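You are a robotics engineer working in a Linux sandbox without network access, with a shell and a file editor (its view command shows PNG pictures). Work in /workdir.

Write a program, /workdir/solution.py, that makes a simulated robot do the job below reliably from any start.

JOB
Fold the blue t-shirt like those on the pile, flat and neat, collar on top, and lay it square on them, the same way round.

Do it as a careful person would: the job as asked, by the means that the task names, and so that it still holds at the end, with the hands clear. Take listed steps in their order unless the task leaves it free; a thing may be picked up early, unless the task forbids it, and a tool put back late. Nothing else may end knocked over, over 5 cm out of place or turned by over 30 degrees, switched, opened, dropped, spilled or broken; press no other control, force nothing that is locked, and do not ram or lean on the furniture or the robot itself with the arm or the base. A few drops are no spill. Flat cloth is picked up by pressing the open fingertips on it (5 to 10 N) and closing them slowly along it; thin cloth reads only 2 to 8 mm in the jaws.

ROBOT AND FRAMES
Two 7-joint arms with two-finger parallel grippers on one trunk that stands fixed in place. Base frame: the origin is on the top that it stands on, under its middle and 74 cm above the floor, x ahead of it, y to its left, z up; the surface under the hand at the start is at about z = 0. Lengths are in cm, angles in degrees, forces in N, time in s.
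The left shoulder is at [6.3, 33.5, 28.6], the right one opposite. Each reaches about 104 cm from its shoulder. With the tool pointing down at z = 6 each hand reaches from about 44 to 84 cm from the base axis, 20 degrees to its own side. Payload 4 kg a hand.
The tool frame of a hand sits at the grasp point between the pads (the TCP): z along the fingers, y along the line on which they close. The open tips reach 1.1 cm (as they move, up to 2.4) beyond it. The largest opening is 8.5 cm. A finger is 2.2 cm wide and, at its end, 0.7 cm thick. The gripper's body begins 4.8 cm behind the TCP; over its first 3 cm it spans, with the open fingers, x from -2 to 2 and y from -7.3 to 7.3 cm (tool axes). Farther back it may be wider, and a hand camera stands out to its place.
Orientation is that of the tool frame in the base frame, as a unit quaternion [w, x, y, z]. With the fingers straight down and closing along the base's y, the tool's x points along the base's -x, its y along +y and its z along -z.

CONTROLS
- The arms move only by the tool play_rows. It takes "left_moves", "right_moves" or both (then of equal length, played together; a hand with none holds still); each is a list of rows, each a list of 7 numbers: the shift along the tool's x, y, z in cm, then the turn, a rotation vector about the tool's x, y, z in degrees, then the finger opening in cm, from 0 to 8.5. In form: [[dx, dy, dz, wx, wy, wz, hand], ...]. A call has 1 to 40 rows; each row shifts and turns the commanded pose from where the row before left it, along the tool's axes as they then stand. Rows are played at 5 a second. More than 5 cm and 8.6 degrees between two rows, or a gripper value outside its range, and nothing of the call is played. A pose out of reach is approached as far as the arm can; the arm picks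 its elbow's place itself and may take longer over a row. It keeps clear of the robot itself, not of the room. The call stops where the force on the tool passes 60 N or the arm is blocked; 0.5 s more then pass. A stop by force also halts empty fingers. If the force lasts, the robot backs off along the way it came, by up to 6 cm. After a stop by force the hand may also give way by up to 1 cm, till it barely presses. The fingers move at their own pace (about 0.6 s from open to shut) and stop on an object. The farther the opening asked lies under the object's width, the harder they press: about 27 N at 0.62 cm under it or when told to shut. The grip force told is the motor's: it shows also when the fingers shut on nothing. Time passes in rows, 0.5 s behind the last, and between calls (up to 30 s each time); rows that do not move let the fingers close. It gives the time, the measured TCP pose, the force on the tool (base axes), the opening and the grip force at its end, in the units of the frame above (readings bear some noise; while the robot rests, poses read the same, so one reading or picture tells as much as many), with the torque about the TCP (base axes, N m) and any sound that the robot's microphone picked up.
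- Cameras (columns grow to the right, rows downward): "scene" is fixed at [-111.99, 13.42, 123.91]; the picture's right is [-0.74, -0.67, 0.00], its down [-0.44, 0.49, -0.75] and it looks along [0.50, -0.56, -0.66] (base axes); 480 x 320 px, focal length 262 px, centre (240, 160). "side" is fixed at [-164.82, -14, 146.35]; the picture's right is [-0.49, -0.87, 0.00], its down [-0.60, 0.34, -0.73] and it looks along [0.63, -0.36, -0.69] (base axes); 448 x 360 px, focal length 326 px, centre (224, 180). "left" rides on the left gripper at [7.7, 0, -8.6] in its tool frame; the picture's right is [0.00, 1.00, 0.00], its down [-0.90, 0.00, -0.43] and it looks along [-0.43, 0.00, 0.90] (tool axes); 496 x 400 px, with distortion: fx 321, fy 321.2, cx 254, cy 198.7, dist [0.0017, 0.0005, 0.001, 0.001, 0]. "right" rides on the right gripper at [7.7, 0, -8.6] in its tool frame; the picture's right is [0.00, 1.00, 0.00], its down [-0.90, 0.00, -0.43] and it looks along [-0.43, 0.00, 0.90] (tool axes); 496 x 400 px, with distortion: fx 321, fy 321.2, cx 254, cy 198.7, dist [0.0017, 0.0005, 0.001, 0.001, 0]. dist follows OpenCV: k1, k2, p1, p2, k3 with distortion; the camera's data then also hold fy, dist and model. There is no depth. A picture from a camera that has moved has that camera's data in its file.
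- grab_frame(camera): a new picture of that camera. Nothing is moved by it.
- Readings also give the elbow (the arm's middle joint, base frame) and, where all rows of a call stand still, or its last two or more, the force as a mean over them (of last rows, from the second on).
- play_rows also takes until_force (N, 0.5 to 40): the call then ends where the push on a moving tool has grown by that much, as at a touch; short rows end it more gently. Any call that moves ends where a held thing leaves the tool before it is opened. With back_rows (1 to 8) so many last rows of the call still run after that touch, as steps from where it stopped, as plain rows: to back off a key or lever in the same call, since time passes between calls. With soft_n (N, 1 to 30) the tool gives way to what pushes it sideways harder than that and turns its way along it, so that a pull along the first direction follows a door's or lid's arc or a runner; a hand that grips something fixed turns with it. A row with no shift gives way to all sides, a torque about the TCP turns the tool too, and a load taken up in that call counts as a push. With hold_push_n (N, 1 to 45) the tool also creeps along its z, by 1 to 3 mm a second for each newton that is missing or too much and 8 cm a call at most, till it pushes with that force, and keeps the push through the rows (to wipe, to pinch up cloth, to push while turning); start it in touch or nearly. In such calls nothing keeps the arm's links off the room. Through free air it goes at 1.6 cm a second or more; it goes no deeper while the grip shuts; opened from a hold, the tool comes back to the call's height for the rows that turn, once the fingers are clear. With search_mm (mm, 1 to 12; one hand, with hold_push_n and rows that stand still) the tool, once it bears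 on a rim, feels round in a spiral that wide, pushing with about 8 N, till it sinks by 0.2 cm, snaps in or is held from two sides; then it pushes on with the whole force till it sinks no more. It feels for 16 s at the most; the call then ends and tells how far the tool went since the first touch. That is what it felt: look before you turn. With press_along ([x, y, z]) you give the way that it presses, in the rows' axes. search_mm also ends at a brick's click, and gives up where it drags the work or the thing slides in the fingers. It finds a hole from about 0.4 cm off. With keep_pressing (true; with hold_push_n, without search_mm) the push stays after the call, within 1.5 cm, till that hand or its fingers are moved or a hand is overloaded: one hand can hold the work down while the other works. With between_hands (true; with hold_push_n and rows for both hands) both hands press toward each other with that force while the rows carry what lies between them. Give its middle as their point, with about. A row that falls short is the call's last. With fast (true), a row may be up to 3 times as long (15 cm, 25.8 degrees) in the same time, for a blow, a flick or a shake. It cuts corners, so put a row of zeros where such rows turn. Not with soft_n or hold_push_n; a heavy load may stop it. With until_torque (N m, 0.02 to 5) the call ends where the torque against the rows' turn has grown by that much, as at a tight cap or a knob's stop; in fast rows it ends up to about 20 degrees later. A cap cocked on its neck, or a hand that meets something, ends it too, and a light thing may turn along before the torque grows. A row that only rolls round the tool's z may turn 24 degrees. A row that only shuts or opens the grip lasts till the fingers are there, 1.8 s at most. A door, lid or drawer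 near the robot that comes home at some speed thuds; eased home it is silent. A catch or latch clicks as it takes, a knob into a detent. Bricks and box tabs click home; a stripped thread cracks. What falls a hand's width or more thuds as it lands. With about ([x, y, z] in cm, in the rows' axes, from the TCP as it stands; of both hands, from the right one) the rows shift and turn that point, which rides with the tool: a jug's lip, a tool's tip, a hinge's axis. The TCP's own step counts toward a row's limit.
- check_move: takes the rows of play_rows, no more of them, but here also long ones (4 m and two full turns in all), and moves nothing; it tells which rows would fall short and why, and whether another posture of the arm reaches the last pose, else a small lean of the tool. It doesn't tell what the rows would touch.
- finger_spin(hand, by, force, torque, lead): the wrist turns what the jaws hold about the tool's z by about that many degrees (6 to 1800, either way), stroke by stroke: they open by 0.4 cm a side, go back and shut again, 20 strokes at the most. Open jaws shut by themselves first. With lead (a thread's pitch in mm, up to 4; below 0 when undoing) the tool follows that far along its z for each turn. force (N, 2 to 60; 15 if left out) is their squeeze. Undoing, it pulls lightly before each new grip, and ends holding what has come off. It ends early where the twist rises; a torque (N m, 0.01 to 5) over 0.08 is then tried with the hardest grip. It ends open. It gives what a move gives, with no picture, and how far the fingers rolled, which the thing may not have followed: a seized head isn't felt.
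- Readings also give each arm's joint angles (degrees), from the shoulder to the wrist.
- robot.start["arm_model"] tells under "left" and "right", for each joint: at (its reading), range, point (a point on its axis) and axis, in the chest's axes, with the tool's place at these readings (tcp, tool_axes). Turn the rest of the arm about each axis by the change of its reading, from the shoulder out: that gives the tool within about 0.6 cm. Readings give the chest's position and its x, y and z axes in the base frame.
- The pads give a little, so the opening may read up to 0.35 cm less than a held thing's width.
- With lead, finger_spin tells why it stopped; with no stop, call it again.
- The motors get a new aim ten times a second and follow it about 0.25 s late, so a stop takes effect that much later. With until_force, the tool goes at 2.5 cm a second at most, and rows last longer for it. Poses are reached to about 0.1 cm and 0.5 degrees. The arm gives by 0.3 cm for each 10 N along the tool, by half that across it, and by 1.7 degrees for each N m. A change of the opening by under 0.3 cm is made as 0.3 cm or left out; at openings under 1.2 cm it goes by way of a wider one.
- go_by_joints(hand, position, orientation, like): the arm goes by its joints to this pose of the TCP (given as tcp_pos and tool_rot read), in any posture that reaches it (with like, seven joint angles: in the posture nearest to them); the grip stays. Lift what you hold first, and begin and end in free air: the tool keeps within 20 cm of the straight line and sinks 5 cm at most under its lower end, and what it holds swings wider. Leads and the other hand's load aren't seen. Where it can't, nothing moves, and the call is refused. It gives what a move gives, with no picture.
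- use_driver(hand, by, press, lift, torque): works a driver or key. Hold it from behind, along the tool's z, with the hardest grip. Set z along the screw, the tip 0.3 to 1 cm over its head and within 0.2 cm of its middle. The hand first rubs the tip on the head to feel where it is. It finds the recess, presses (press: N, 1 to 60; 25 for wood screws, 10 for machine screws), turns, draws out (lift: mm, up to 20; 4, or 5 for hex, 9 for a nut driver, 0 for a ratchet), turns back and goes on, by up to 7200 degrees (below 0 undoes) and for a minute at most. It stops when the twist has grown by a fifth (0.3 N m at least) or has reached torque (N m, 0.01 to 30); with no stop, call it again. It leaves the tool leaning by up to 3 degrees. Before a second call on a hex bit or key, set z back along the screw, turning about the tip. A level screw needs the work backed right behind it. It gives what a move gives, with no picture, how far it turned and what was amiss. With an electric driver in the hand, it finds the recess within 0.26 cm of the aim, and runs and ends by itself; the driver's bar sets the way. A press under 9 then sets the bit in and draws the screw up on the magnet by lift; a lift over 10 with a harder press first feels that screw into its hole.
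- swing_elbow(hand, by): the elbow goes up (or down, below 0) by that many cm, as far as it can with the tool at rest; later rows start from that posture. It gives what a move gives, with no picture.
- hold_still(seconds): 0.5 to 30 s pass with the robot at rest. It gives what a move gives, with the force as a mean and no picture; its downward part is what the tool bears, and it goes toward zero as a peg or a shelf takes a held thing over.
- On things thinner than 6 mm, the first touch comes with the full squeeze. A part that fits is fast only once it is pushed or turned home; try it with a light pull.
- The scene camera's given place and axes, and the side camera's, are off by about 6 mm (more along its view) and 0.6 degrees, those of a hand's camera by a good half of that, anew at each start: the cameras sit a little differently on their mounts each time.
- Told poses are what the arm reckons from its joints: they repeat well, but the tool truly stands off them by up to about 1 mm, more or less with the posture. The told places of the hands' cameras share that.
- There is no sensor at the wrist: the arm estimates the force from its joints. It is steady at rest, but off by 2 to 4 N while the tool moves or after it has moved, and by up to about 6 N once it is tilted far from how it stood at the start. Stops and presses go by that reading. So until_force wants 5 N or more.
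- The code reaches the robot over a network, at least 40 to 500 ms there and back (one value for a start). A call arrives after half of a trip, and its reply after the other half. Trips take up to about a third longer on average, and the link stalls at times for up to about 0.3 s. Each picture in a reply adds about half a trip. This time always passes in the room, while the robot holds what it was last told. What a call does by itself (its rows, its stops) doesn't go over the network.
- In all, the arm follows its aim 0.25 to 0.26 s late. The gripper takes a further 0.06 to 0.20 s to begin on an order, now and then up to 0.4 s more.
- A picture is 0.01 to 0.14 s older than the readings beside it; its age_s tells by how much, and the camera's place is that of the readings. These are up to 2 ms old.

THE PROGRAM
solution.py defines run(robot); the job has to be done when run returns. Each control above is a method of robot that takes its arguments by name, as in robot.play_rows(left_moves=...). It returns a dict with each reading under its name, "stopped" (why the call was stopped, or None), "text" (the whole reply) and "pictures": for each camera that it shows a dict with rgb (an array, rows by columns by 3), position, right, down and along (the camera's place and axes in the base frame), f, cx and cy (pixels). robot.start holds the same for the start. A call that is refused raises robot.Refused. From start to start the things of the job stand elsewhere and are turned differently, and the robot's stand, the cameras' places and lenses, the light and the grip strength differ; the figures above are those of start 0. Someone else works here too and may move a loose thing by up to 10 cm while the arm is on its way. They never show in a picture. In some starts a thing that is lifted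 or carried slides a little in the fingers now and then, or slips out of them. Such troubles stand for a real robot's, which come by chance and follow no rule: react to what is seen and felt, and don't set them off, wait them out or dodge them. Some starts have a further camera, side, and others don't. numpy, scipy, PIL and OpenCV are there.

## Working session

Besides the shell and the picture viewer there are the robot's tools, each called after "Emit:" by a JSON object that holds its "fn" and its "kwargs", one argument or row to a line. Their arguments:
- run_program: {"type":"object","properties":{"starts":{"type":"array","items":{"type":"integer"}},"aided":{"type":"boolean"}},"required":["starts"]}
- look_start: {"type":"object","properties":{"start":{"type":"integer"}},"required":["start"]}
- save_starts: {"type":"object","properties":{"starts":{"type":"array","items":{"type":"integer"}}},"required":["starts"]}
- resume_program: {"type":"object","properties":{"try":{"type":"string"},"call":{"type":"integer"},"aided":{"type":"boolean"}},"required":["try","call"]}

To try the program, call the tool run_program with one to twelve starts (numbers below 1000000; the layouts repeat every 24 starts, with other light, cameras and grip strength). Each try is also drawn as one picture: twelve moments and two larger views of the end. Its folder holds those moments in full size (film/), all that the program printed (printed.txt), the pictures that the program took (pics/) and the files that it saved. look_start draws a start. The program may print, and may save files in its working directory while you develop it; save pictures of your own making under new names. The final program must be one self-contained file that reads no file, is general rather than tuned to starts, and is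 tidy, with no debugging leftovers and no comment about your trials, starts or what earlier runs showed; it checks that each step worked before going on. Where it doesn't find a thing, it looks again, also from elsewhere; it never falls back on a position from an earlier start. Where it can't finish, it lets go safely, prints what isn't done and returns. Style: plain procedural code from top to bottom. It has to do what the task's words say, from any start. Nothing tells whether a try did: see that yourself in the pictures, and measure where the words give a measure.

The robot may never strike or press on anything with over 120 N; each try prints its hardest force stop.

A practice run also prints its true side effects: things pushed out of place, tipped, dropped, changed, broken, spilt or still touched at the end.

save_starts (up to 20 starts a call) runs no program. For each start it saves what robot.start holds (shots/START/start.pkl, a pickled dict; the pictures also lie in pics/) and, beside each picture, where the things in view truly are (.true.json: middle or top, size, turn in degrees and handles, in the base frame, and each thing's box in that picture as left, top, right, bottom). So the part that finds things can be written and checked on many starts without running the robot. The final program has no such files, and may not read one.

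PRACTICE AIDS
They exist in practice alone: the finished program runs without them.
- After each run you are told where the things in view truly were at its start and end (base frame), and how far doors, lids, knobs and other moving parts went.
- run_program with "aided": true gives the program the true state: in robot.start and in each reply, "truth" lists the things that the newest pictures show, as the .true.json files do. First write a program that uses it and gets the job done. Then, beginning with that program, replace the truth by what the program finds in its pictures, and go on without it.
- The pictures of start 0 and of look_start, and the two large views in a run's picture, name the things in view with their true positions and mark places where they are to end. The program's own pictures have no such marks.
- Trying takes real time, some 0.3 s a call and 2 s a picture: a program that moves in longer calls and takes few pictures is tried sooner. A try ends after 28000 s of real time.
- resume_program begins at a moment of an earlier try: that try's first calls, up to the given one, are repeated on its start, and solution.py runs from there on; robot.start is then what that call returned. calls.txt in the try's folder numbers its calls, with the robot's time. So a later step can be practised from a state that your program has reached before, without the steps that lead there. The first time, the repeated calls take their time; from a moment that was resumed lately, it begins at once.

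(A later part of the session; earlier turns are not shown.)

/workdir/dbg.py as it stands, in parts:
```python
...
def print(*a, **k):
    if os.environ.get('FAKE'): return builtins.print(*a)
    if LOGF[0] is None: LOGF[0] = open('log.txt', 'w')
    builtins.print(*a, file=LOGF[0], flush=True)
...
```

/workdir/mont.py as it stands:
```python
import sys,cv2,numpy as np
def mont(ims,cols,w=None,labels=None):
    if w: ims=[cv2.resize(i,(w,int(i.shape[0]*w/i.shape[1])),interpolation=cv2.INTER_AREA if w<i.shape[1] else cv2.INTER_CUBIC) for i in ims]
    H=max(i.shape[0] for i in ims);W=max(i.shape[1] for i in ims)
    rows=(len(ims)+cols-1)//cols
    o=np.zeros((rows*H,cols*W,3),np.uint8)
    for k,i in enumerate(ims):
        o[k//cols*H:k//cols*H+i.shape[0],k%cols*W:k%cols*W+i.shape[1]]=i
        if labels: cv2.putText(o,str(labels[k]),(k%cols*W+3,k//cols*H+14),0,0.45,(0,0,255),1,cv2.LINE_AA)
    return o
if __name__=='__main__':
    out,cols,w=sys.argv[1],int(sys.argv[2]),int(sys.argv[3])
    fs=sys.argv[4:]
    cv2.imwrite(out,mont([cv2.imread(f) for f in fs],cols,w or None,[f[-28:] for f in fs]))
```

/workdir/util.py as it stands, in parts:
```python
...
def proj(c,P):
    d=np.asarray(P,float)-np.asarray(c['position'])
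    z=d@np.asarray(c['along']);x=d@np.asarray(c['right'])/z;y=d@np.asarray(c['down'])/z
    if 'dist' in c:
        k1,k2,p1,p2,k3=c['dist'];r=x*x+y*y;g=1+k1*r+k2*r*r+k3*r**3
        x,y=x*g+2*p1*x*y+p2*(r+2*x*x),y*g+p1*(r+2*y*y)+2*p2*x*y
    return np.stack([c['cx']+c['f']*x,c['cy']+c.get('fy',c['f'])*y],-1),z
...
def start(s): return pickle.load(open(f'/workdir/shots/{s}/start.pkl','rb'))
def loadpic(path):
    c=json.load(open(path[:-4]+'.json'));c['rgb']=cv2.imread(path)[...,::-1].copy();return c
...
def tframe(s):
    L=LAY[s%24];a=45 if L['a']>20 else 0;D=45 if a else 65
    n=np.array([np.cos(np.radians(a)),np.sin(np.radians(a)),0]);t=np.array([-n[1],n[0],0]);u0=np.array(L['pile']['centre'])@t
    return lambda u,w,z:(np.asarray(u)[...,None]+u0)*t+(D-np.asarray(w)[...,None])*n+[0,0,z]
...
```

```bash
cd /workdir && sed -n 150,271p job_020.py; cat res.py fl.py; ls runs | tail -50; nproc
```

```text
        waits.append(loose(tip, grasps["left"], turn, LEVEL))
        if easiest("left", waits[-1], moved(wanted, [0, 0, 8]))[1] < 2:
            break
    show("wait", turn)  # dbg
    waits[-1] = (waits[-1][0], waits[-1][1] + strain("left", waits[-1][0], moved(wanted, [0, 0, 8])))
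    travel(plan({"left": [(moved(state["pose"]["left"], [0, 0, 4])[None], 0.0)] + waits}))
    grasps["right"] = take_corner("right", hem["right"])
    film()  # dbg

    centre = lay_place()
    show("centre", spot(centre, 0))  # dbg
    left, right = (tip_of(state["pose"][hand]) for hand in HANDS)
    bearing = heading(state["wall"][0]) + wrap(heading(left - right) - heading(state["wall"][0]))
    stations = [(left + 4 * UP, right + 10 * UP, LEVEL)]
    for share in np.arange(1, 7) / 6:
        middle = spot(centre, 22) + (1 - share) ** 2 * ((left + right)[:2] / 2 - spot(centre, 22))
        half = (16 + 5 * share) * direction(bearing + share * (heading(left_of(state["wall"][0])) - bearing))
        height = 14 + 44 * share
        stations.append((np.r_[middle + half, height], np.r_[middle - half, height], LEVEL))

    def level(out, height):
        return spot(centre + 21.5, out, height), spot(centre - 21.5, out, height), LEVEL

    carry(grasps, stations + [level(14, 80)], 5.0, loose)
    film("scene", "side")  # dbg
    carry(grasps, [level(*point) for point in ((7, 77), (6, 68), (46, 25), (47, 17), (47, 4))], 5.0, loose)
    let_go()
    return centre


def shirt_frame(near):
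    """Look at the shirt that lies open: its frame at the collar, and its rim in that frame."""
    for along, out in ((0, 0), (-8, 5), (8, 5)):
        aside = np.r_[spot(along_wall(near) + 32, 20, 38), 0, 0, state["pose"]["left"][5]]
        aside[5] = heading(aside[:2] - SHOULDER["left"][:2]) + 180
        goal = view_pose("right", near + spot(along, out) - spot(0, 0), 56.0, heading(state["wall"][0]) + np.array([-180, 0, 180, 360]), aside)
        go({"left": aside, "right": goal}, 8.5)
        view = top_view([picture("right")], near, 45, 0.6)
        for frame, cloth in find_prints(view):
            rim, real = outline(view, cloth)
            collar = collar_height(*local(frame, rim[real]).T)
            if collar is not None and not on_pile(frame[0], 0):
                show("shirt", frame, collar)  # dbg
                frame = (place(frame, 0, collar), frame[1])
                return frame, local(frame, rim[real & ~on_pile(rim, 2.5)])
    raise Trouble("the shirt does not lie open with its print up")


def take_fold(left, right):
    """Pinch a ridge along the line through two points of the cloth."""
    grasps = {}
    for hand, xy in zip(HANDS, (left, right)):
        yaws = heading(left - right) + np.arange(-360, 541, 180)
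        grasps[hand] = level_pose(hand, np.r_[xy, 0], yaws, grasps.get("left"))
    go({hand: moved(grasps[hand], [0, 0, 9]) for hand in HANDS}, 4.0)
    pinch(grasps)
    return grasps


def fold_hem_under(frame):
    line = state["pile"]["length"] + 0.2

    def level(y, height, lean=0):
        return place(frame, 20, y, height), place(frame, -20, y, height), -lean * frame[1]

    grasps = take_fold(place(frame, 20, line), place(frame, -20, line))
    carry(grasps, [level(line - 1.5, 4), level(line - 12.5, 17), level(6, 32)])
    film()  # dbg
    carry(grasps, [level(6, 30), level(line - 14.5, 16), level(line - 3.5, 5, 20), level(line, 1, 30)], 3.5)
    let_go()


def roll_onto_pile(frame, rim):
    pile, top = state["pile"], state["top"]
    length = np.median(rim[(np.abs(rim[:, 0]) < 14) & (rim[:, 1] > 25), 1])
    half = pile["width"] / 2
    rows, shift = (7.5, length - 4.0), (pile["length"] - length) / 2 - 0.3
    show("length", length, half)  # dbg
    grasps = take_fold(*[place(frame, half, y) for y in rows])

    def here(x, height):
        return *[place(frame, x, y, height) for y in rows], LEVEL

    def there(x, height, lean=0):
        return *[place(pile["frame"], x, y + shift, top + height) for y in rows], lean * left_of(pile["frame"][1])

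    def limit(height):
        return next(x for x in np.arange(-20, 40, 0.25)
                    if np.linalg.norm(there(x, height)[0] - SHOULDER["left"]) < REACH)

    offset = max(0.0, limit(37) + 5)
    show("offset", offset, limit(50), limit(37), limit(25))  # dbg
    beside = local(frame, place(pile["frame"], 8, 0))[0]
    carry(grasps, [here(half - 2, 5), here(half - 8, 20), here(half - 12, 51), here(beside + offset, 51.5),
                   there(offset + 4, 46)], 5.0)
    film("scene", "side")  # dbg
    far = max(limit(26), offset - 12)
    carry(grasps, [there(offset - 5, 37), there(far, 28), there(far, offset + half - far)], 3.5)
    film("scene", "side")  # dbg
    carry(grasps, [there(offset + half - 3.5, 4.5, 20), there(offset + half, 1.5, 30)], 3.5)
    let_go()


@guarded  # dbg
def run(robot):
    state.update(robot=robot, pose={}, opening={}, white={}, grip={hand: 8.5 for hand in HANDS})
    note(robot.start)
    cams = locate_pile(locate_wall())
    truth_table(robot)  # dbg
    hem = locate_hem(cams)
    if STOP == 0: return  # dbg
    centre = spread_out(hem)
    frame, _ = shirt_frame(spot(centre, 24))
    film()  # dbg
    if STOP == 1: return  # dbg
    fold_hem_under(frame)
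    frame, rim = shirt_frame(place(frame, 0, 20))
    film()  # dbg
    roll_onto_pile(frame, rim)
    go({"left": np.r_[spot(centre + 20, 25, 35), 0, 0, state["pose"]["left"][5]]})  # dbg
    look({"right": state["pile"]["sun"]}, 56.0)
    film("scene", "side")  # dbg
# res.py RUN [cols] which... : rectified hand pictures of all starts of a run; which = indices into the run's cam list (negative from the end) or tags
import sys,glob,os,re;from util import *
runs=sorted(glob.glob(f'runs/{sys.argv[1]}_start*'),key=lambda r:int(r.split('start')[1]));cols=int(sys.argv[2]);ims=[];names=[]
only=os.environ.get('S')
for r in runs:
    s=int(r.split('start')[1])
    if only and str(s) not in only.split(','): continue
    log=open(r+'/log.txt').read();fs=sorted(glob.glob(r+'/cam*.pkl'))
    for w in sys.argv[3:]:
        if w.lstrip('-').isdigit(): f=fs[int(w)-(int(w)>0)];kind='pile'
        else:
            tag,i=w.split(':');m=[x for x in re.finditer(r'\* '+tag,log)]
            try: f=fs[int(re.findall(r'cam (\d+)',log[:m[int(i)].start()])[-1])-1]
            except IndexError: f=fs[-1]
            kind='T' if tag=='shirt' else 'pile'
        cam=pickle.load(open(f,'rb'))[0];L=LAY[s%24];c=np.array(L['pile']['centre']);fr=tframe(s);o=fr(0,0,0)[:2];t=fr(1,0,0)[:2]-o;n=fr(0,1,0)[:2]-o;wc=(c[:2]-o)@n
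        if kind=='T': k=float(os.environ.get('K',4.5));im=tortho(cam,s,0.6,0,82,-3,62,k)
        else:
            k=float(os.environ.get('K',7));im=tortho(cam,s,5.5,-22,26,wc-24,wc+25,k,False);a=L['pile']['yaw']
            P=[c[:2]+x*14.3*np.array([np.cos(np.radians(a)),np.sin(np.radians(a))])+y*18.6*np.array([-np.sin(np.radians(a)),np.cos(np.radians(a))]) for x,y in((1,1),(1,-1),(-1,-1),(-1,1))]
            cv2.polylines(im,[np.array([[(26-(p-o)@t)*k,((p-o)@n-wc+24)*k] for p in P]).round().astype(np.int32)],True,(0,255,0))
        ims.append(im);names.append(f'{s} {os.path.basename(f)[3:5]}')
cv2.imwrite('v/a.png',mont(ims,cols,None,names))
# fl.py RUN cols kinds idx... : scene/side pictures (idx-th of that kind) of all starts
import sys,glob,os;from util import *
runs=sorted(glob.glob(f'runs/{sys.argv[1]}_start*'),key=lambda r:int(r.split('start')[1]));cols=int(sys.argv[2]);ims=[];names=[];only=os.environ.get('S')
U,Wc,Z,R=eval(os.environ.get('AT','30,30,30,55'));W=int(os.environ.get('W',320))
for r in runs:
    s=int(r.split('start')[1])
    if only and str(s) not in only.split(','): continue
    for w in sys.argv[3:]:
        kind,i=w.split(':');fs=[f for f in sorted(glob.glob(f'{r}/pics/*_{kind}.png')) if '/000_' not in f]
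        try: f=fs[int(i)]
        except IndexError: continue
        c=loadpic(f);im=np.ascontiguousarray(c['rgb'][...,::-1])
        if 'dist' not in c:
            uv,z=proj(c,tframe(s)(U,Wc,Z));k=W/(2*c['f']*R/z)
            im=cv2.warpAffine(im,np.array([[k,0,W/2-k*uv[0]],[0,k,W/2-k*uv[1]]]),(W,W),flags=cv2.INTER_CUBIC)
        else: im=cv2.resize(im[:,48:448],(W,W))
        ims.append(im);names.append(f'{s} {os.path.basename(f)[:-4]}')
cv2.imwrite('v/a.png',mont(ims,cols,None,names))
005_start24
006_start24
007_start24
008_start24
009_start24
010_start15
010_start24
010_start5
011_start5
012_start5
013_start5
014_start5
015_start5
016_start5
017_start5
018_start5
019_start0
019_start1
019_start11
019_start15
019_start16
019_start17
019_start2
019_start20
019_start3
019_start5
019_start7
019_start8
020_start1
020_start11
020_start15
020_start17
020_start18
020_start20
020_start22
020_start24
020_start5
020_start6
022_start28
022_start29
022_start30
022_start32
022_start35
022_start36
022_start39
022_start41
022_start42
022_start44
022_start46
022_start47
2
```

View /workdir/start0/pics/000_scene.png

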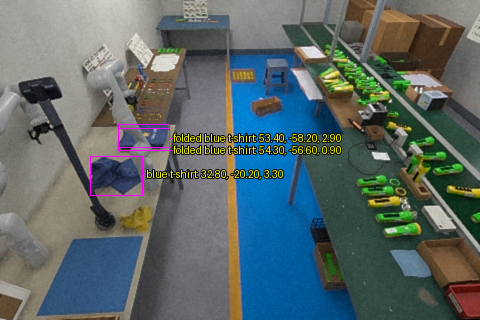

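```bash
cd /workdir && S=1,11,15,5,6,22 python3 res.py 020 4 shirt:0 shirt:1 && cp v/a.png v/b.png; ls runs/013_start5 runs/013_start5/pics; cat orth.py; cat runs/013_start5/calls.txt | cut -c1-120 | tail -25; cat util.py
```

```text
runs/013_start5:
calls.txt
film
film.png
pics
printed.txt
solution.py

runs/013_start5/pics:
032_scene.json
032_scene.png
033_side.json
033_side.png
038_right.json
038_right.png
039_scene.json
039_scene.png
044_scene.json
044_scene.png
045_side.json
045_side.png
051_right.json
051_right.png
052_scene.json
052_scene.png
053_side.json
053_side.png
import sys,glob,os
from util import *
run=sorted(glob.glob(f'runs/{sys.argv[1]}*'))[-1];s=int(run.split('start')[1]);z=float(sys.argv[2])
fs=[glob.glob(f'{run}/pics/{int(n):03d}_*.png')[0] for n in sys.argv[3:]]
kw=eval(os.environ.get('KW','{}'))
cv2.imwrite('v/a.png',mont([tortho(loadpic(f),s,z,**kw) for f in fs],int(os.environ.get('C',min(2,len(fs)))),None,[os.path.basename(f) for f in fs]))
16 36.0 s grab_frame
17 38.1 s play_rows
18 39.6 s play_rows
19 43.0 s play_rows
20 45.5 s play_rows
21 49.4 s play_rows
22 53.3 s play_rows
23 53.4 s grab_frame
24 53.7 s grab_frame
25 58.1 s play_rows
26 60.5 s play_rows
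27 63.3 s play_rows
28 63.5 s grab_frame
29 63.6 s grab_frame
30 66.9 s play_rows
31 75.9 s play_rows
32 79.7 s play_rows
33 79.8 s grab_frame
34 80.0 s grab_frame
35 86.2 s play_rows
36 89.0 s play_rows
37 92.2 s play_rows
38 92.3 s grab_frame
39 92.5 s grab_frame
40 92.7 s grab_frame
import numpy as np,cv2,pickle,json
from mont import mont
def proj(c,P):
    d=np.asarray(P,float)-np.asarray(c['position'])
    z=d@np.asarray(c['along']);x=d@np.asarray(c['right'])/z;y=d@np.asarray(c['down'])/z
    if 'dist' in c:
        k1,k2,p1,p2,k3=c['dist'];r=x*x+y*y;g=1+k1*r+k2*r*r+k3*r**3
        x,y=x*g+2*p1*x*y+p2*(r+2*x*x),y*g+p1*(r+2*y*y)+2*p2*x*y
    return np.stack([c['cx']+c['f']*x,c['cy']+c.get('fy',c['f'])*y],-1),z
def ortho(c,x0=-40,x1=100,y0=-100,y1=70,s=4,z=0):
    # rows: x from x1 down to x0; cols: y from y1 to y0
    X,Y=np.meshgrid(np.arange(x1,x0,-1/s),np.arange(y1,y0,-1/s),indexing='ij')
    uv,d=proj(c,np.stack([X,Y,np.full_like(X,z)],-1))
    uv[d<1]=-1000
    uv=uv.astype(np.float32)
    return cv2.remap(np.ascontiguousarray(c['rgb'][...,::-1]),uv[...,0],uv[...,1],cv2.INTER_LINEAR)
def grid(im,x0=-40,x1=100,y0=-100,y1=70,s=4,step=20):
    for x in range(int(np.ceil(x0/step))*step,int(x1)+1,step):
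        for y in range(int(np.ceil(y0/step))*step,int(y1)+1,step):
            cv2.drawMarker(im,(int((y1-y)*s),int((x1-x)*s)),(0,0,255),0,6)
        cv2.putText(im,str(x),(0,int((x1-x)*s)),0,.35,(0,255,255))
    for y in range(int(np.ceil(y0/step))*step,int(y1)+1,step): cv2.putText(im,str(y),(int((y1-y)*s),10),0,.35,(0,255,255))
    return im
def start(s): return pickle.load(open(f'/workdir/shots/{s}/start.pkl','rb'))
def loadpic(path):
    c=json.load(open(path[:-4]+'.json'));c['rgb']=cv2.imread(path)[...,::-1].copy();return c
LAY=pickle.load(open('/workdir/layouts.pkl','rb'))
def tframe(s):
    L=LAY[s%24];a=45 if L['a']>20 else 0;D=45 if a else 65
    n=np.array([np.cos(np.radians(a)),np.sin(np.radians(a)),0]);t=np.array([-n[1],n[0],0]);u0=np.array(L['pile']['centre'])@t
    return lambda u,w,z:(np.asarray(u)[...,None]+u0)*t+(D-np.asarray(w)[...,None])*n+[0,0,z]
def tortho(c,s,z=1,u0=-22,u1=90,w0=-3,w1=72,k=8,g=True):
    U,W=np.meshgrid(np.arange(u1,u0,-1/k),np.arange(w0,w1,1/k))
    uv,d=proj(c,tframe(s)(U,W,z));uv[d<1]=-1000;uv=uv.astype(np.float32)
    im=cv2.remap(np.ascontiguousarray(c['rgb'][...,::-1]),uv[...,0],uv[...,1],cv2.INTER_CUBIC)
    if g:
        for u in range(int(np.ceil(u0/10))*10,int(u1)+1,10):
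            cv2.putText(im,str(u),(int((u1-u)*k)-8,12),0,.4,(0,255,255))
            for w in range(int(np.ceil(w0/10))*10,int(w1),10): cv2.drawMarker(im,(int((u1-u)*k),int((w-w0)*k)),(0,0,255),0,6)
        for w in range(int(np.ceil(w0/10))*10,int(w1),10): cv2.putText(im,str(w),(0,int((w-w0)*k)+4),0,.4,(0,255,255))
    return im
```

View /workdir/v/b.png

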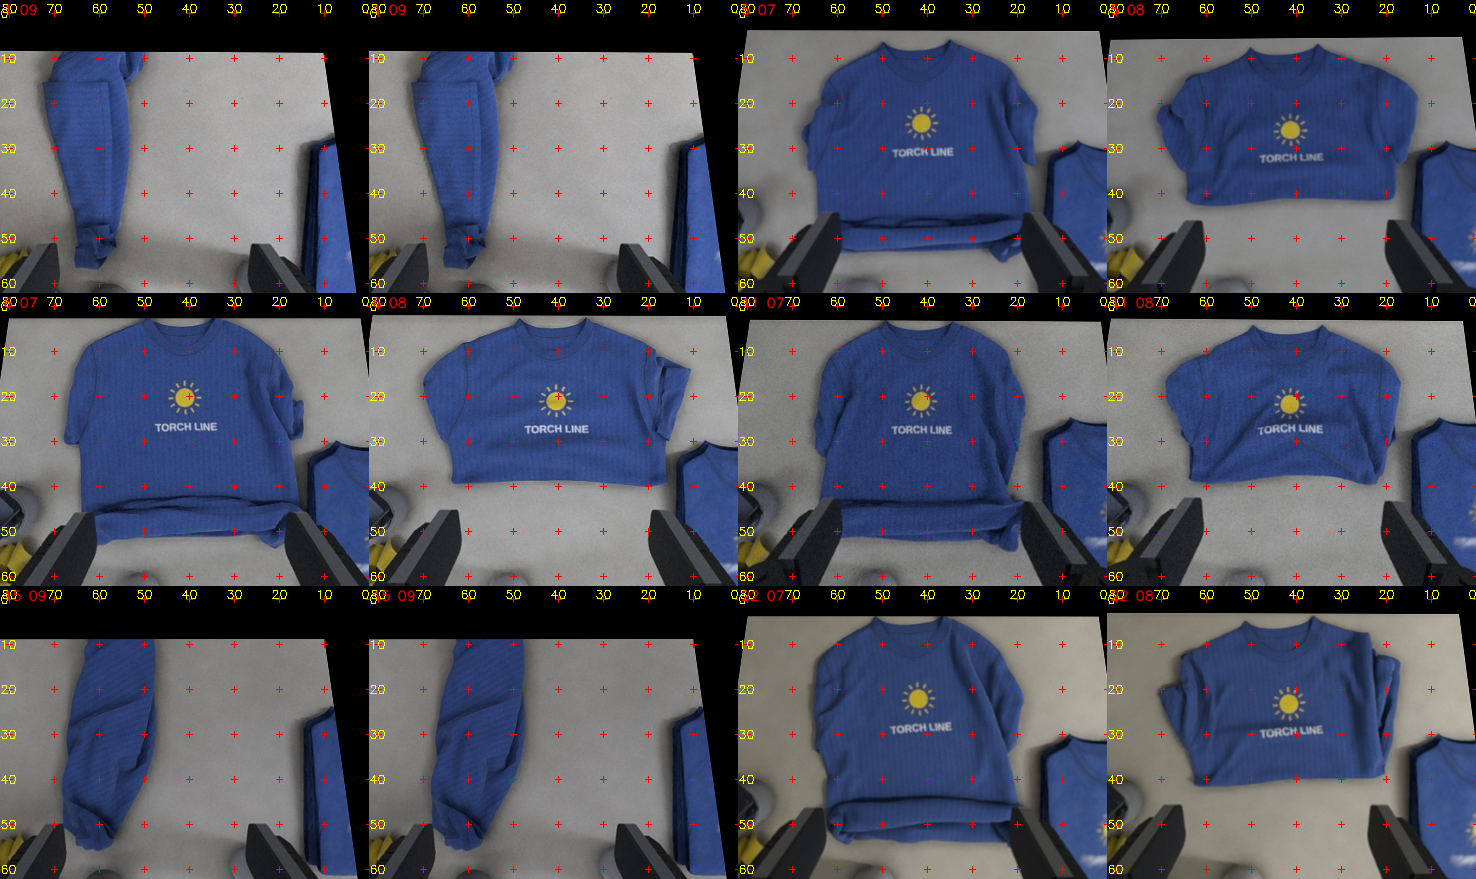

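```bash
cd /workdir
cat lay.py; python3 lay.py; cat fake.py; python3 - <<'E'
import pickle
s=pickle.load(open('/workdir/shots/0/start.pkl','rb'));print(s.keys())
import json,glob
for f in glob.glob('/workdir/shots/0/pics/*scene.true.json'): print(open(f).read()[:2500])
E
```

```text
from util import *
for s in range(24):
    L=LAY[s];a=45 if L['a']>20 else 0;D=45 if a else 65
    n=np.array([np.cos(np.radians(a)),np.sin(np.radians(a)),0]);t=np.array([-n[1],n[0],0]);c=np.array(L['pile']['centre']);u0=c@t
    UW=lambda p:(round(np.array(p)@t-u0),round(D-np.array(p)@n))
    yaw=L['pile']['yaw'] if 'yaw' in L['pile'] else None
    pw=UW(c)[1];l=UW([6.3,33.5,0])
    print(s,'AB'[a>0],'pile w',pw,'R',UW([6.3,-33.5,0]),'pole',UW([0,0,0]),'L',l,'Lreach',round(np.linalg.norm([l[0]-12,l[1]-pw-17,22])),{k:v for k,v in L['pile'].items() if k not in('centre','box','name')} if s<2 else '')
0 B pile w 48 R (51, 64) pole (79, 45) L (98, 17) Lreach 101 {'size': [28.6, 37.2, 2.0], 'yaw': -44.0, 'tilt': 0, 'foot_top_z': [2.0, 3.9]}
1 A pile w 45 R (24, 59) pole (58, 65) L (91, 59) Lreach 82 {'size': [28.6, 37.2, 2.0], 'yaw': -93.0, 'tilt': 0, 'foot_top_z': [2.0, 3.9]}
2 B pile w 49 R (55, 64) pole (83, 45) L (102, 17) Lreach 105 
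3 A pile w 48 R (25, 59) pole (59, 65) L (92, 59) Lreach 83 
4 B pile w 47 R (56, 64) pole (84, 45) L (103, 17) Lreach 105 
5 B pile w 47 R (55, 64) pole (83, 45) L (102, 17) Lreach 104 
6 B pile w 48 R (51, 64) pole (79, 45) L (98, 17) Lreach 101 
7 B pile w 50 R (30, 64) pole (58, 45) L (78, 17) Lreach 86 
8 A pile w 49 R (26, 59) pole (59, 65) L (92, 59) Lreach 83 
9 B pile w 47 R (55, 64) pole (84, 45) L (103, 17) Lreach 105 
10 A pile w 47 R (26, 59) pole (59, 65) L (93, 59) Lreach 84 
11 B pile w 43 R (51, 64) pole (79, 45) L (98, 17) Lreach 99 
12 B pile w 48 R (51, 64) pole (79, 45) L (98, 17) Lreach 101 
13 B pile w 42 R (51, 64) pole (79, 45) L (98, 17) Lreach 98 
14 B pile w 47 R (50, 64) pole (79, 45) L (98, 17) Lreach 100 
15 A pile w 42 R (26, 59) pole (59, 65) L (92, 59) Lreach 83 
16 B pile w 40 R (50, 64) pole (78, 45) L (98, 17) Lreach 97 
17 A pile w 47 R (25, 59) pole (59, 65) L (92, 59) Lreach 83 
18 B pile w 47 R (50, 64) pole (78, 45) L (98, 17) Lreach 100 
19 B pile w 44 R (50, 64) pole (78, 45) L (98, 17) Lreach 99 
20 A pile w 48 R (26, 59) pole (60, 65) L (93, 59) Lreach 84 
21 A pile w 48 R (25, 59) pole (59, 65) L (92, 59) Lreach 83 
22 B pile w 48 R (51, 64) pole (79, 45) L (98, 17) Lreach 101 
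23 B pile w 48 R (51, 64) pole (79, 45) L (98, 17) Lreach 101 
# kinematic stand-in for the robot: checks rows and prints strains
import sys,json,numpy as np,importlib
from util import *
from scipy.spatial.transform import Rotation as R
class Fake:
    class Refused(Exception): pass
    def __init__(s,n):
        s.start=start(n);tr=[]
        for c in ('scene','side','left','right'):
            try: tr+=json.load(open(f'shots/{n}/pics/000_{c}.true.json'))['things']
            except Exception: pass
        s.start['truth']=tr;s.r=dict(s.start);s.t=0
    def play_rows(s,fast=False,**k):
        r=dict(s.r);n=0
        for h in ('left','right'):
            rows=k.get(h+'_moves')
            if not rows: continue
            n=len(rows);assert n<=40
            p=np.array(r[h+'_tcp_pos'],float);q=R.from_quat(np.roll(r[h+'_tool_rot'],-1))
            for x in rows:
                m=3 if fast else 1
                assert np.linalg.norm(x[:3])<=5*m and np.linalg.norm(x[3:6])<=8.6*m and 0<=x[6]<=8.5,x
                p=p+q.apply(x[:3]);q=q*R.from_rotvec(x[3:6],degrees=True)
            r[h+'_tcp_pos']=p.tolist();r[h+'_tool_rot']=np.roll(q.as_quat(),1).tolist();r[h+'_opening']=max(.36,x[6])
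            import solution as S;r[h+'_elbow']=S.arm_joints(h,S.state['pose'][h][None])[0][0].tolist()
        s.t+=n*.2+.7;r['t']=round(s.t,1);s.r=r;return r
    def go_by_joints(s,hand,like,**k): s.r=dict(s.r);s.r[hand+'_joint angles']=like;return s.r
    def swing_elbow(s,**k): return s.r
    def hold_still(s,seconds): s.t+=seconds;return s.r
    def grab_frame(s,camera):
        if camera not in s.start['pictures']: raise s.Refused()
        return {'pictures':s.start['pictures']}
if __name__=='__main__':
    import solution
    for n in sys.argv[1:]:
        print('=====',n);solution.TB.clear();solution.run(Fake(int(n)))
dict_keys(['stopped', 'text', 't', 'left_tcp_pos', 'left_tool_rot', 'left_ft_force', 'left_ft_torque', 'left_opening', 'left_grip_force', 'left_joint angles', 'left_elbow', 'right_tcp_pos', 'right_tool_rot', 'right_ft_force', 'right_ft_torque', 'right_opening', 'right_grip_force', 'right_joint angles', 'right_elbow', 'chest position', 'chest axes', 'pictures', 'arm_model'])
{"time_s": 0.0, "things": [{"name": "blue t-shirt", "centre": [32.8, -20.2, 3.3], "corners": [[15.0, -38.8, 1.8], [40.0, -40.8, 0.2], [43.3, -13.4, 5.5], [12.1, -16.6, 0.2]], "top_z": 13.2, "own_corners": [[40.0, -40.8, 0.2], [12.1, -16.6, 0.2], [34.7, -7.3, 0.1], [42.3, -17.0, 0.1]], "lies_open": 0.25, "neck": [35.7, -17.9, 7.3], "box": [90, 156, 142, 195]}, {"name": "folded blue t-shirt", "centre": [53.4, -58.2, 2.9], "size": [28.6, 37.2, 2.0], "yaw": -44.0, "tilt": 0, "foot_top_z": [2.0, 3.9], "box": [118, 124, 169, 147]}, {"name": "folded blue t-shirt", "centre": [54.3, -56.6, 0.9], "size": [28.6, 37.2, 2.0], "yaw": -46.0, "tilt": 0, "foot_top_z": [-0.4, 2.2], "box": [118, 128, 169, 150]}]}
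```

```bash
cd /workdir && python3 orth.py 013 2 38 51 && cp v/a.png v/b.png; ls runs/012_start5/pics runs/014_start5/pics runs/006_start24/pics
```

```text
runs/006_start24/pics:
036_right.json
036_right.png
039_right.json
039_right.png
041_right.json
041_right.png
042_scene.json
042_scene.png

runs/012_start5/pics:
055_scene.json
055_scene.png
056_side.json
056_side.png
059_scene.json
059_scene.png
060_side.json
060_side.png
063_scene.json
063_scene.png
067_right.json
067_right.png
068_scene.json
068_scene.png
069_side.json
069_side.png

runs/014_start5/pics:
055_side.json
055_side.png
057_right.json
057_right.png
063_scene.json
063_scene.png
064_side.json
064_side.png
067_scene.json
067_scene.png
071_right.json
071_right.png
072_scene.json
072_scene.png
073_side.json
073_side.png
```

View /workdir/v/b.png

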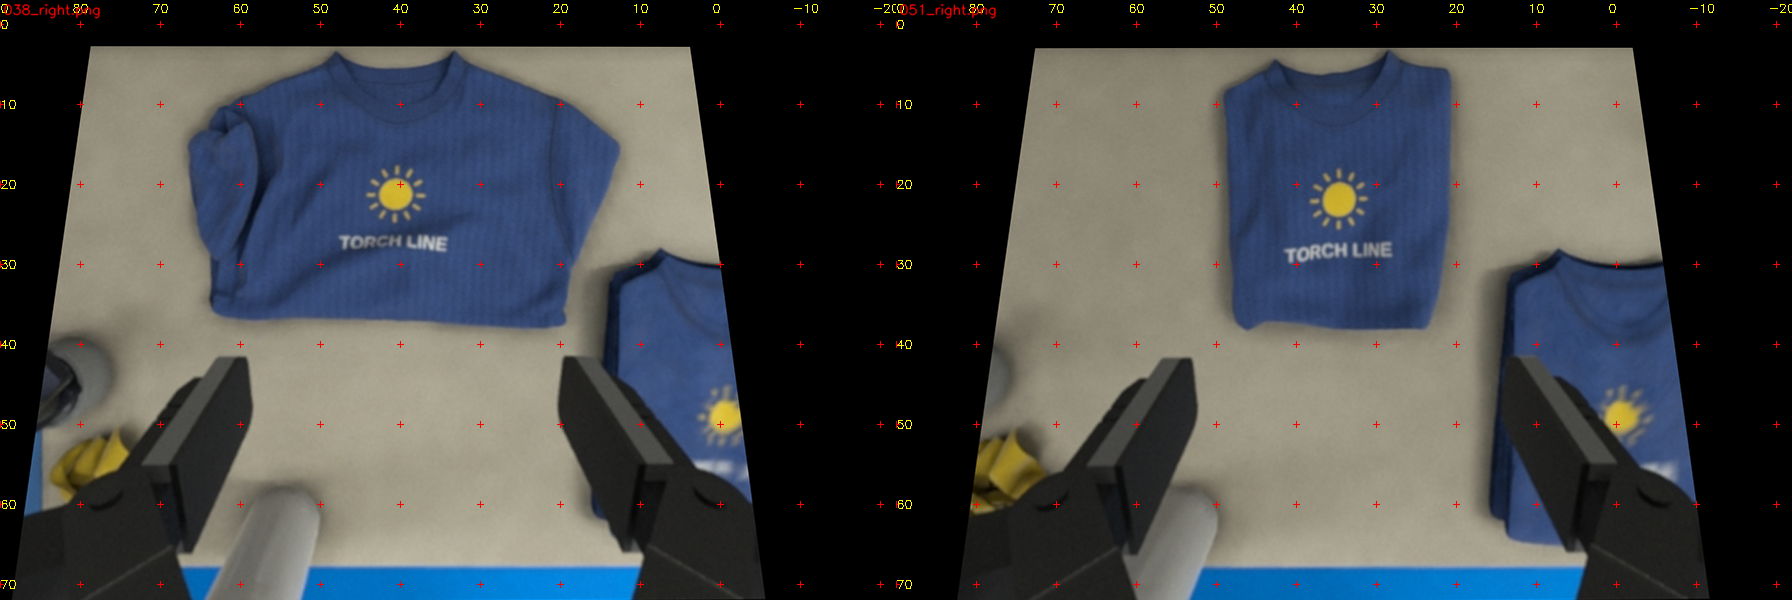

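```bash
cd /workdir && KW='dict(k=5.5)' C=3 python3 orth.py 006 1 36 39 41 && cp v/a.png v/b.png; KW='dict(k=5.5)' C=3 python3 orth.py 014 3 57 71 && cp v/a.png v/c.png;  KW='dict(k=5.5)' C=3 python3 orth.py 012 4 67; python3 -c "
import cv2,numpy as np
a=cv2.imread('v/b.png');b=np.hstack([cv2.imread('v/c.png')[:,:1232],cv2.imread('v/a.png')[:,:616]]);print(a.shape,b.shape);w=min(a.shape[1],b.shape[1]);cv2.imwrite('v/a.png',np.vstack([a[:,:w],b[:,:w]]))"
```

```text
(413, 1848, 3) (413, 1848, 3)
```

View /workdir/v/a.png

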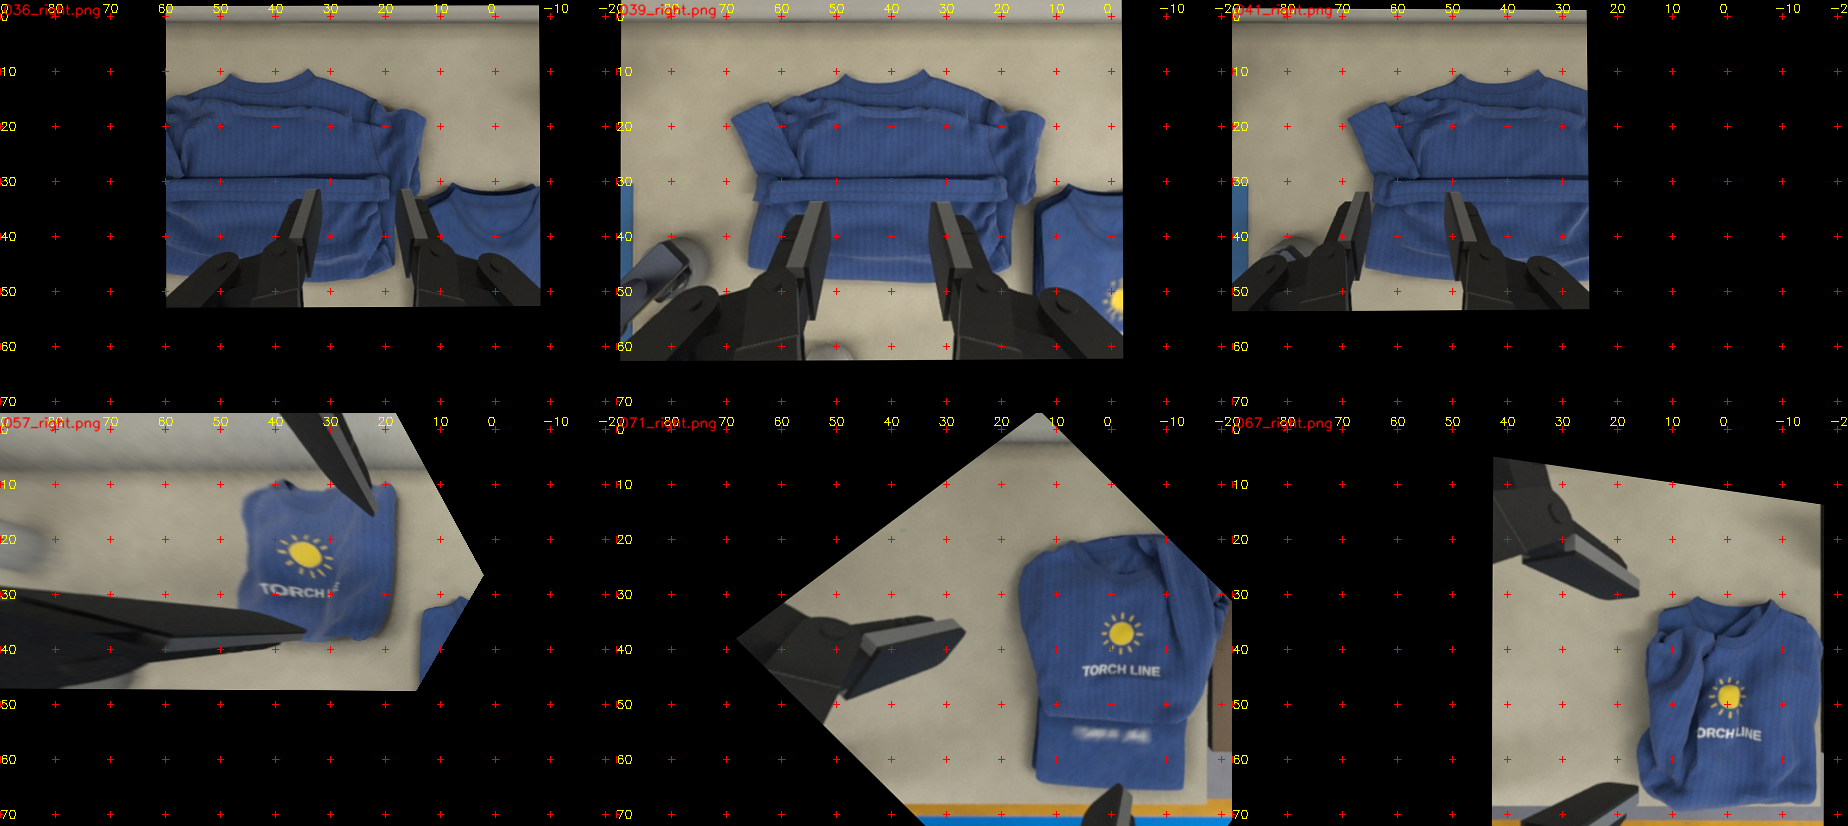

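```bash
cd /workdir && python3 - <<'E'
from util import *
ims=[];names=[]
for f,at in (('012_start5/pics/055_scene',(35,25,20)),('012_start5/pics/056_side',(35,25,20)),('012_start5/pics/059_scene',(5,30,22)),('012_start5/pics/060_side',(5,30,22)),('012_start5/pics/063_scene',(5,45,12)),('014_start5/pics/063_scene',(30,20,22)),('014_start5/pics/064_side',(30,20,22)),('014_start5/pics/067_scene',(5,30,22)),('014_start5/pics/072_scene',(5,40,8)),('014_start5/pics/073_side',(5,40,8))):
    c=loadpic('runs/'+f+'.png');im=np.ascontiguousarray(c['rgb'][...,::-1]);W=360;R=38
    uv,z=proj(c,tframe(5)(*at));k=W/(2*c['f']*R/z)
    ims.append(cv2.warpAffine(im,np.array([[k,0,W/2-k*uv[0]],[0,k,W/2-k*uv[1]]]),(W,W),flags=cv2.INTER_CUBIC));names.append(f[:3]+f[-10:])
cv2.imwrite('v/a.png',mont(ims,5,None,names))
E
```

```text
(no output)
```

View /workdir/v/a.png

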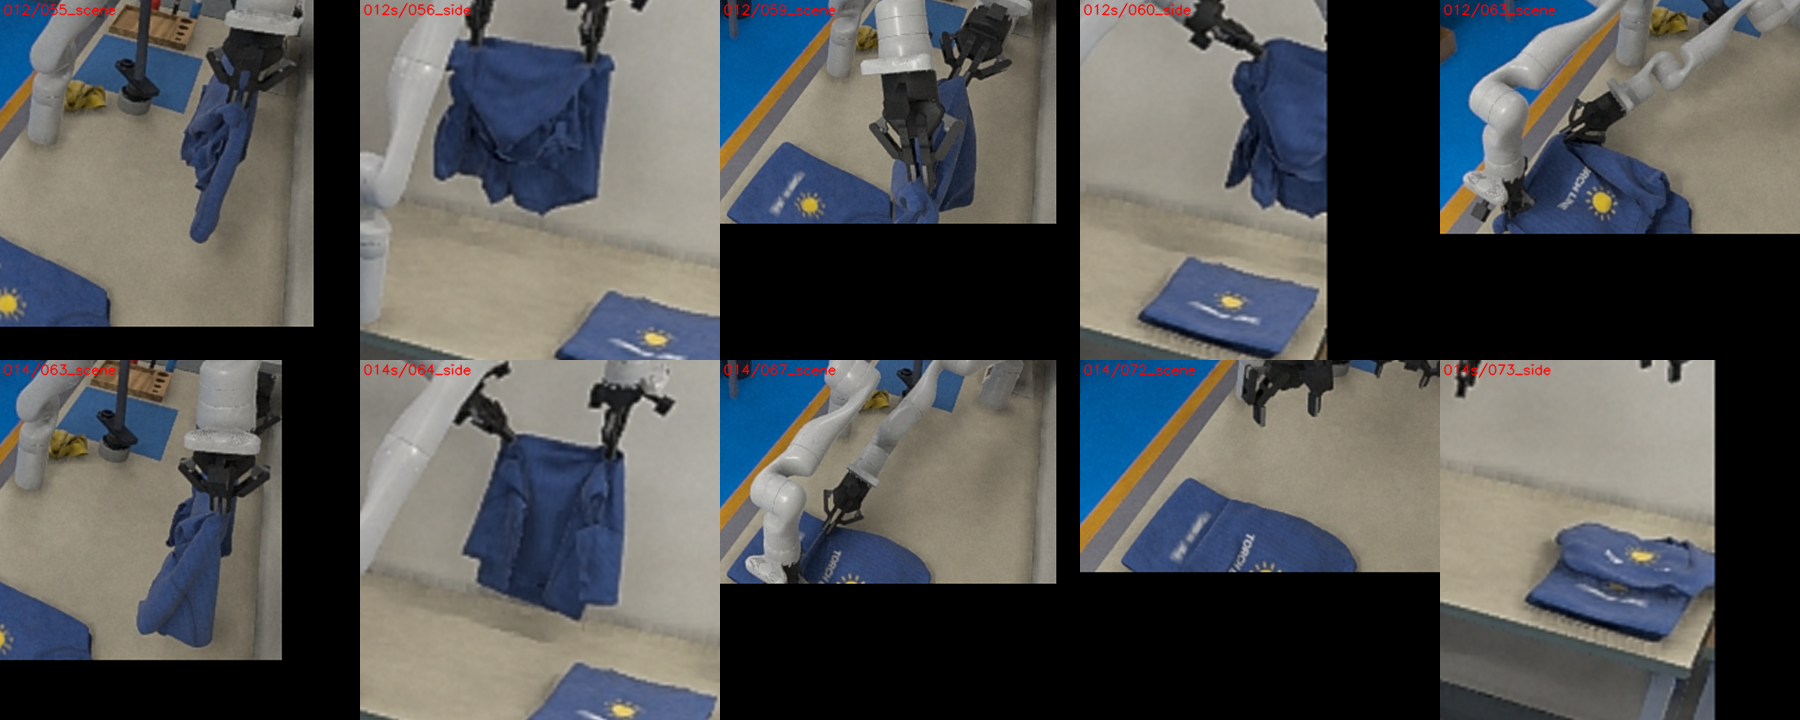

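```bash
cd /workdir && grep -h variant runs/022_start*/log.txt | cut -c1-150; S=30,32,35,36 python3 res.py 022 4 shirt:0 shirt:1 shirt:2 shirt:3; grep -B2 -A1 "elbow" runs/020_start5/log.txt | cut -c1-220 | head -60
```

```text
variant {'half': 1, 'hang': 1, 'taut': 6, 'lift': 19, 'short': 4} /workdir/runs/022_start28
variant {'half': 1, 'hang': 1, 'taut': 6, 'lift': 24, 'short': 12} /workdir/runs/022_start29
variant {'half': 2, 'hang': 1, 'taut': 6, 'lift': 24, 'short': 4} /workdir/runs/022_start30
variant {'half': 1, 'hang': 0, 'taut': 6, 'lift': 24, 'short': 8} /workdir/runs/022_start32
variant {'half': 2, 'hang': 1, 'taut': 6, 'lift': 24, 'short': 12} /workdir/runs/022_start35
variant {'half': 1, 'hang': 0, 'taut': 6, 'lift': 24, 'short': 8} /workdir/runs/022_start36
variant {'half': 1, 'hang': 1, 'taut': 8, 'lift': 24, 'short': 4} /workdir/runs/022_start39
variant {'half': 2, 'hang': 1, 'taut': 6, 'lift': 24, 'short': 4} /workdir/runs/022_start41
variant {'half': 1, 'hang': 1, 'taut': 8, 'lift': 24, 'short': 4} /workdir/runs/022_start42
variant {'half': 1, 'hang': 1, 'taut': 6, 'lift': 24, 'short': 12} /workdir/runs/022_start44
variant {'half': 1, 'hang': 1, 'taut': 6, 'lift': 19, 'short': 12} /workdir/runs/022_start46
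variant {'half': 1, 'hang': 1, 'taut': 6, 'lift': 27, 'short': 8} /workdir/runs/022_start47
[421s t=59.3] play  l:[61.1, 41.1, 11.2] [0, 1, 136] Fz0.4 o4.05 r:[21.3, 40.5, 11.2] [-1, 0, 136] Fz0.2 o4.05
      J [102, 40, 43, 97, -32, 56, -4] dE12 c0 [32, 46, 70, 111, -50, 62, 16] dE22 c0
[422s t=61.8] elbow  l:[61.1, 41.0, 11.3] [0, 0, 136] Fz0.3 o4.05 r:[21.3, 40.3, 11.2] [0, 0, 136] Fz-0.2 o4.05 right hand out of reach, approached as far as the arm can: row 1
      J [102, 40, 42, 98, -32, 55, -4] dE12 c0 [5, 30, 23, 110, -16, 44, -17] dE5 c0
--
[555s t=82.1] play  l:[55.5, 14.2, 11.2] [-2, -2, 226] Fz-1.2 o4.05 r:[55.0, 36.7, 11.3] [-2, -2, 226] Fz1.7 o4.05
      J [77, 47, 62, 100, -48, 65, -45] dE19 c0 [25, 18, -23, 132, 11, 35, -10] dE5 c0
[557s t=84.8] elbow  l:[55.5, 14.3, 11.2] [-2, -2, 226] Fz0.0 o4.05 r:[55.0, 36.6, 11.3] [-2, -2, 226] Fz1.6 o4.05 left hand out of reach, approached as far as the arm can: row 1
      J [45, 34, 7, 99, -8, 48, -80] dE1 c0 [25, 18, -23, 132, 11, 35, -10] dE5 c0
```

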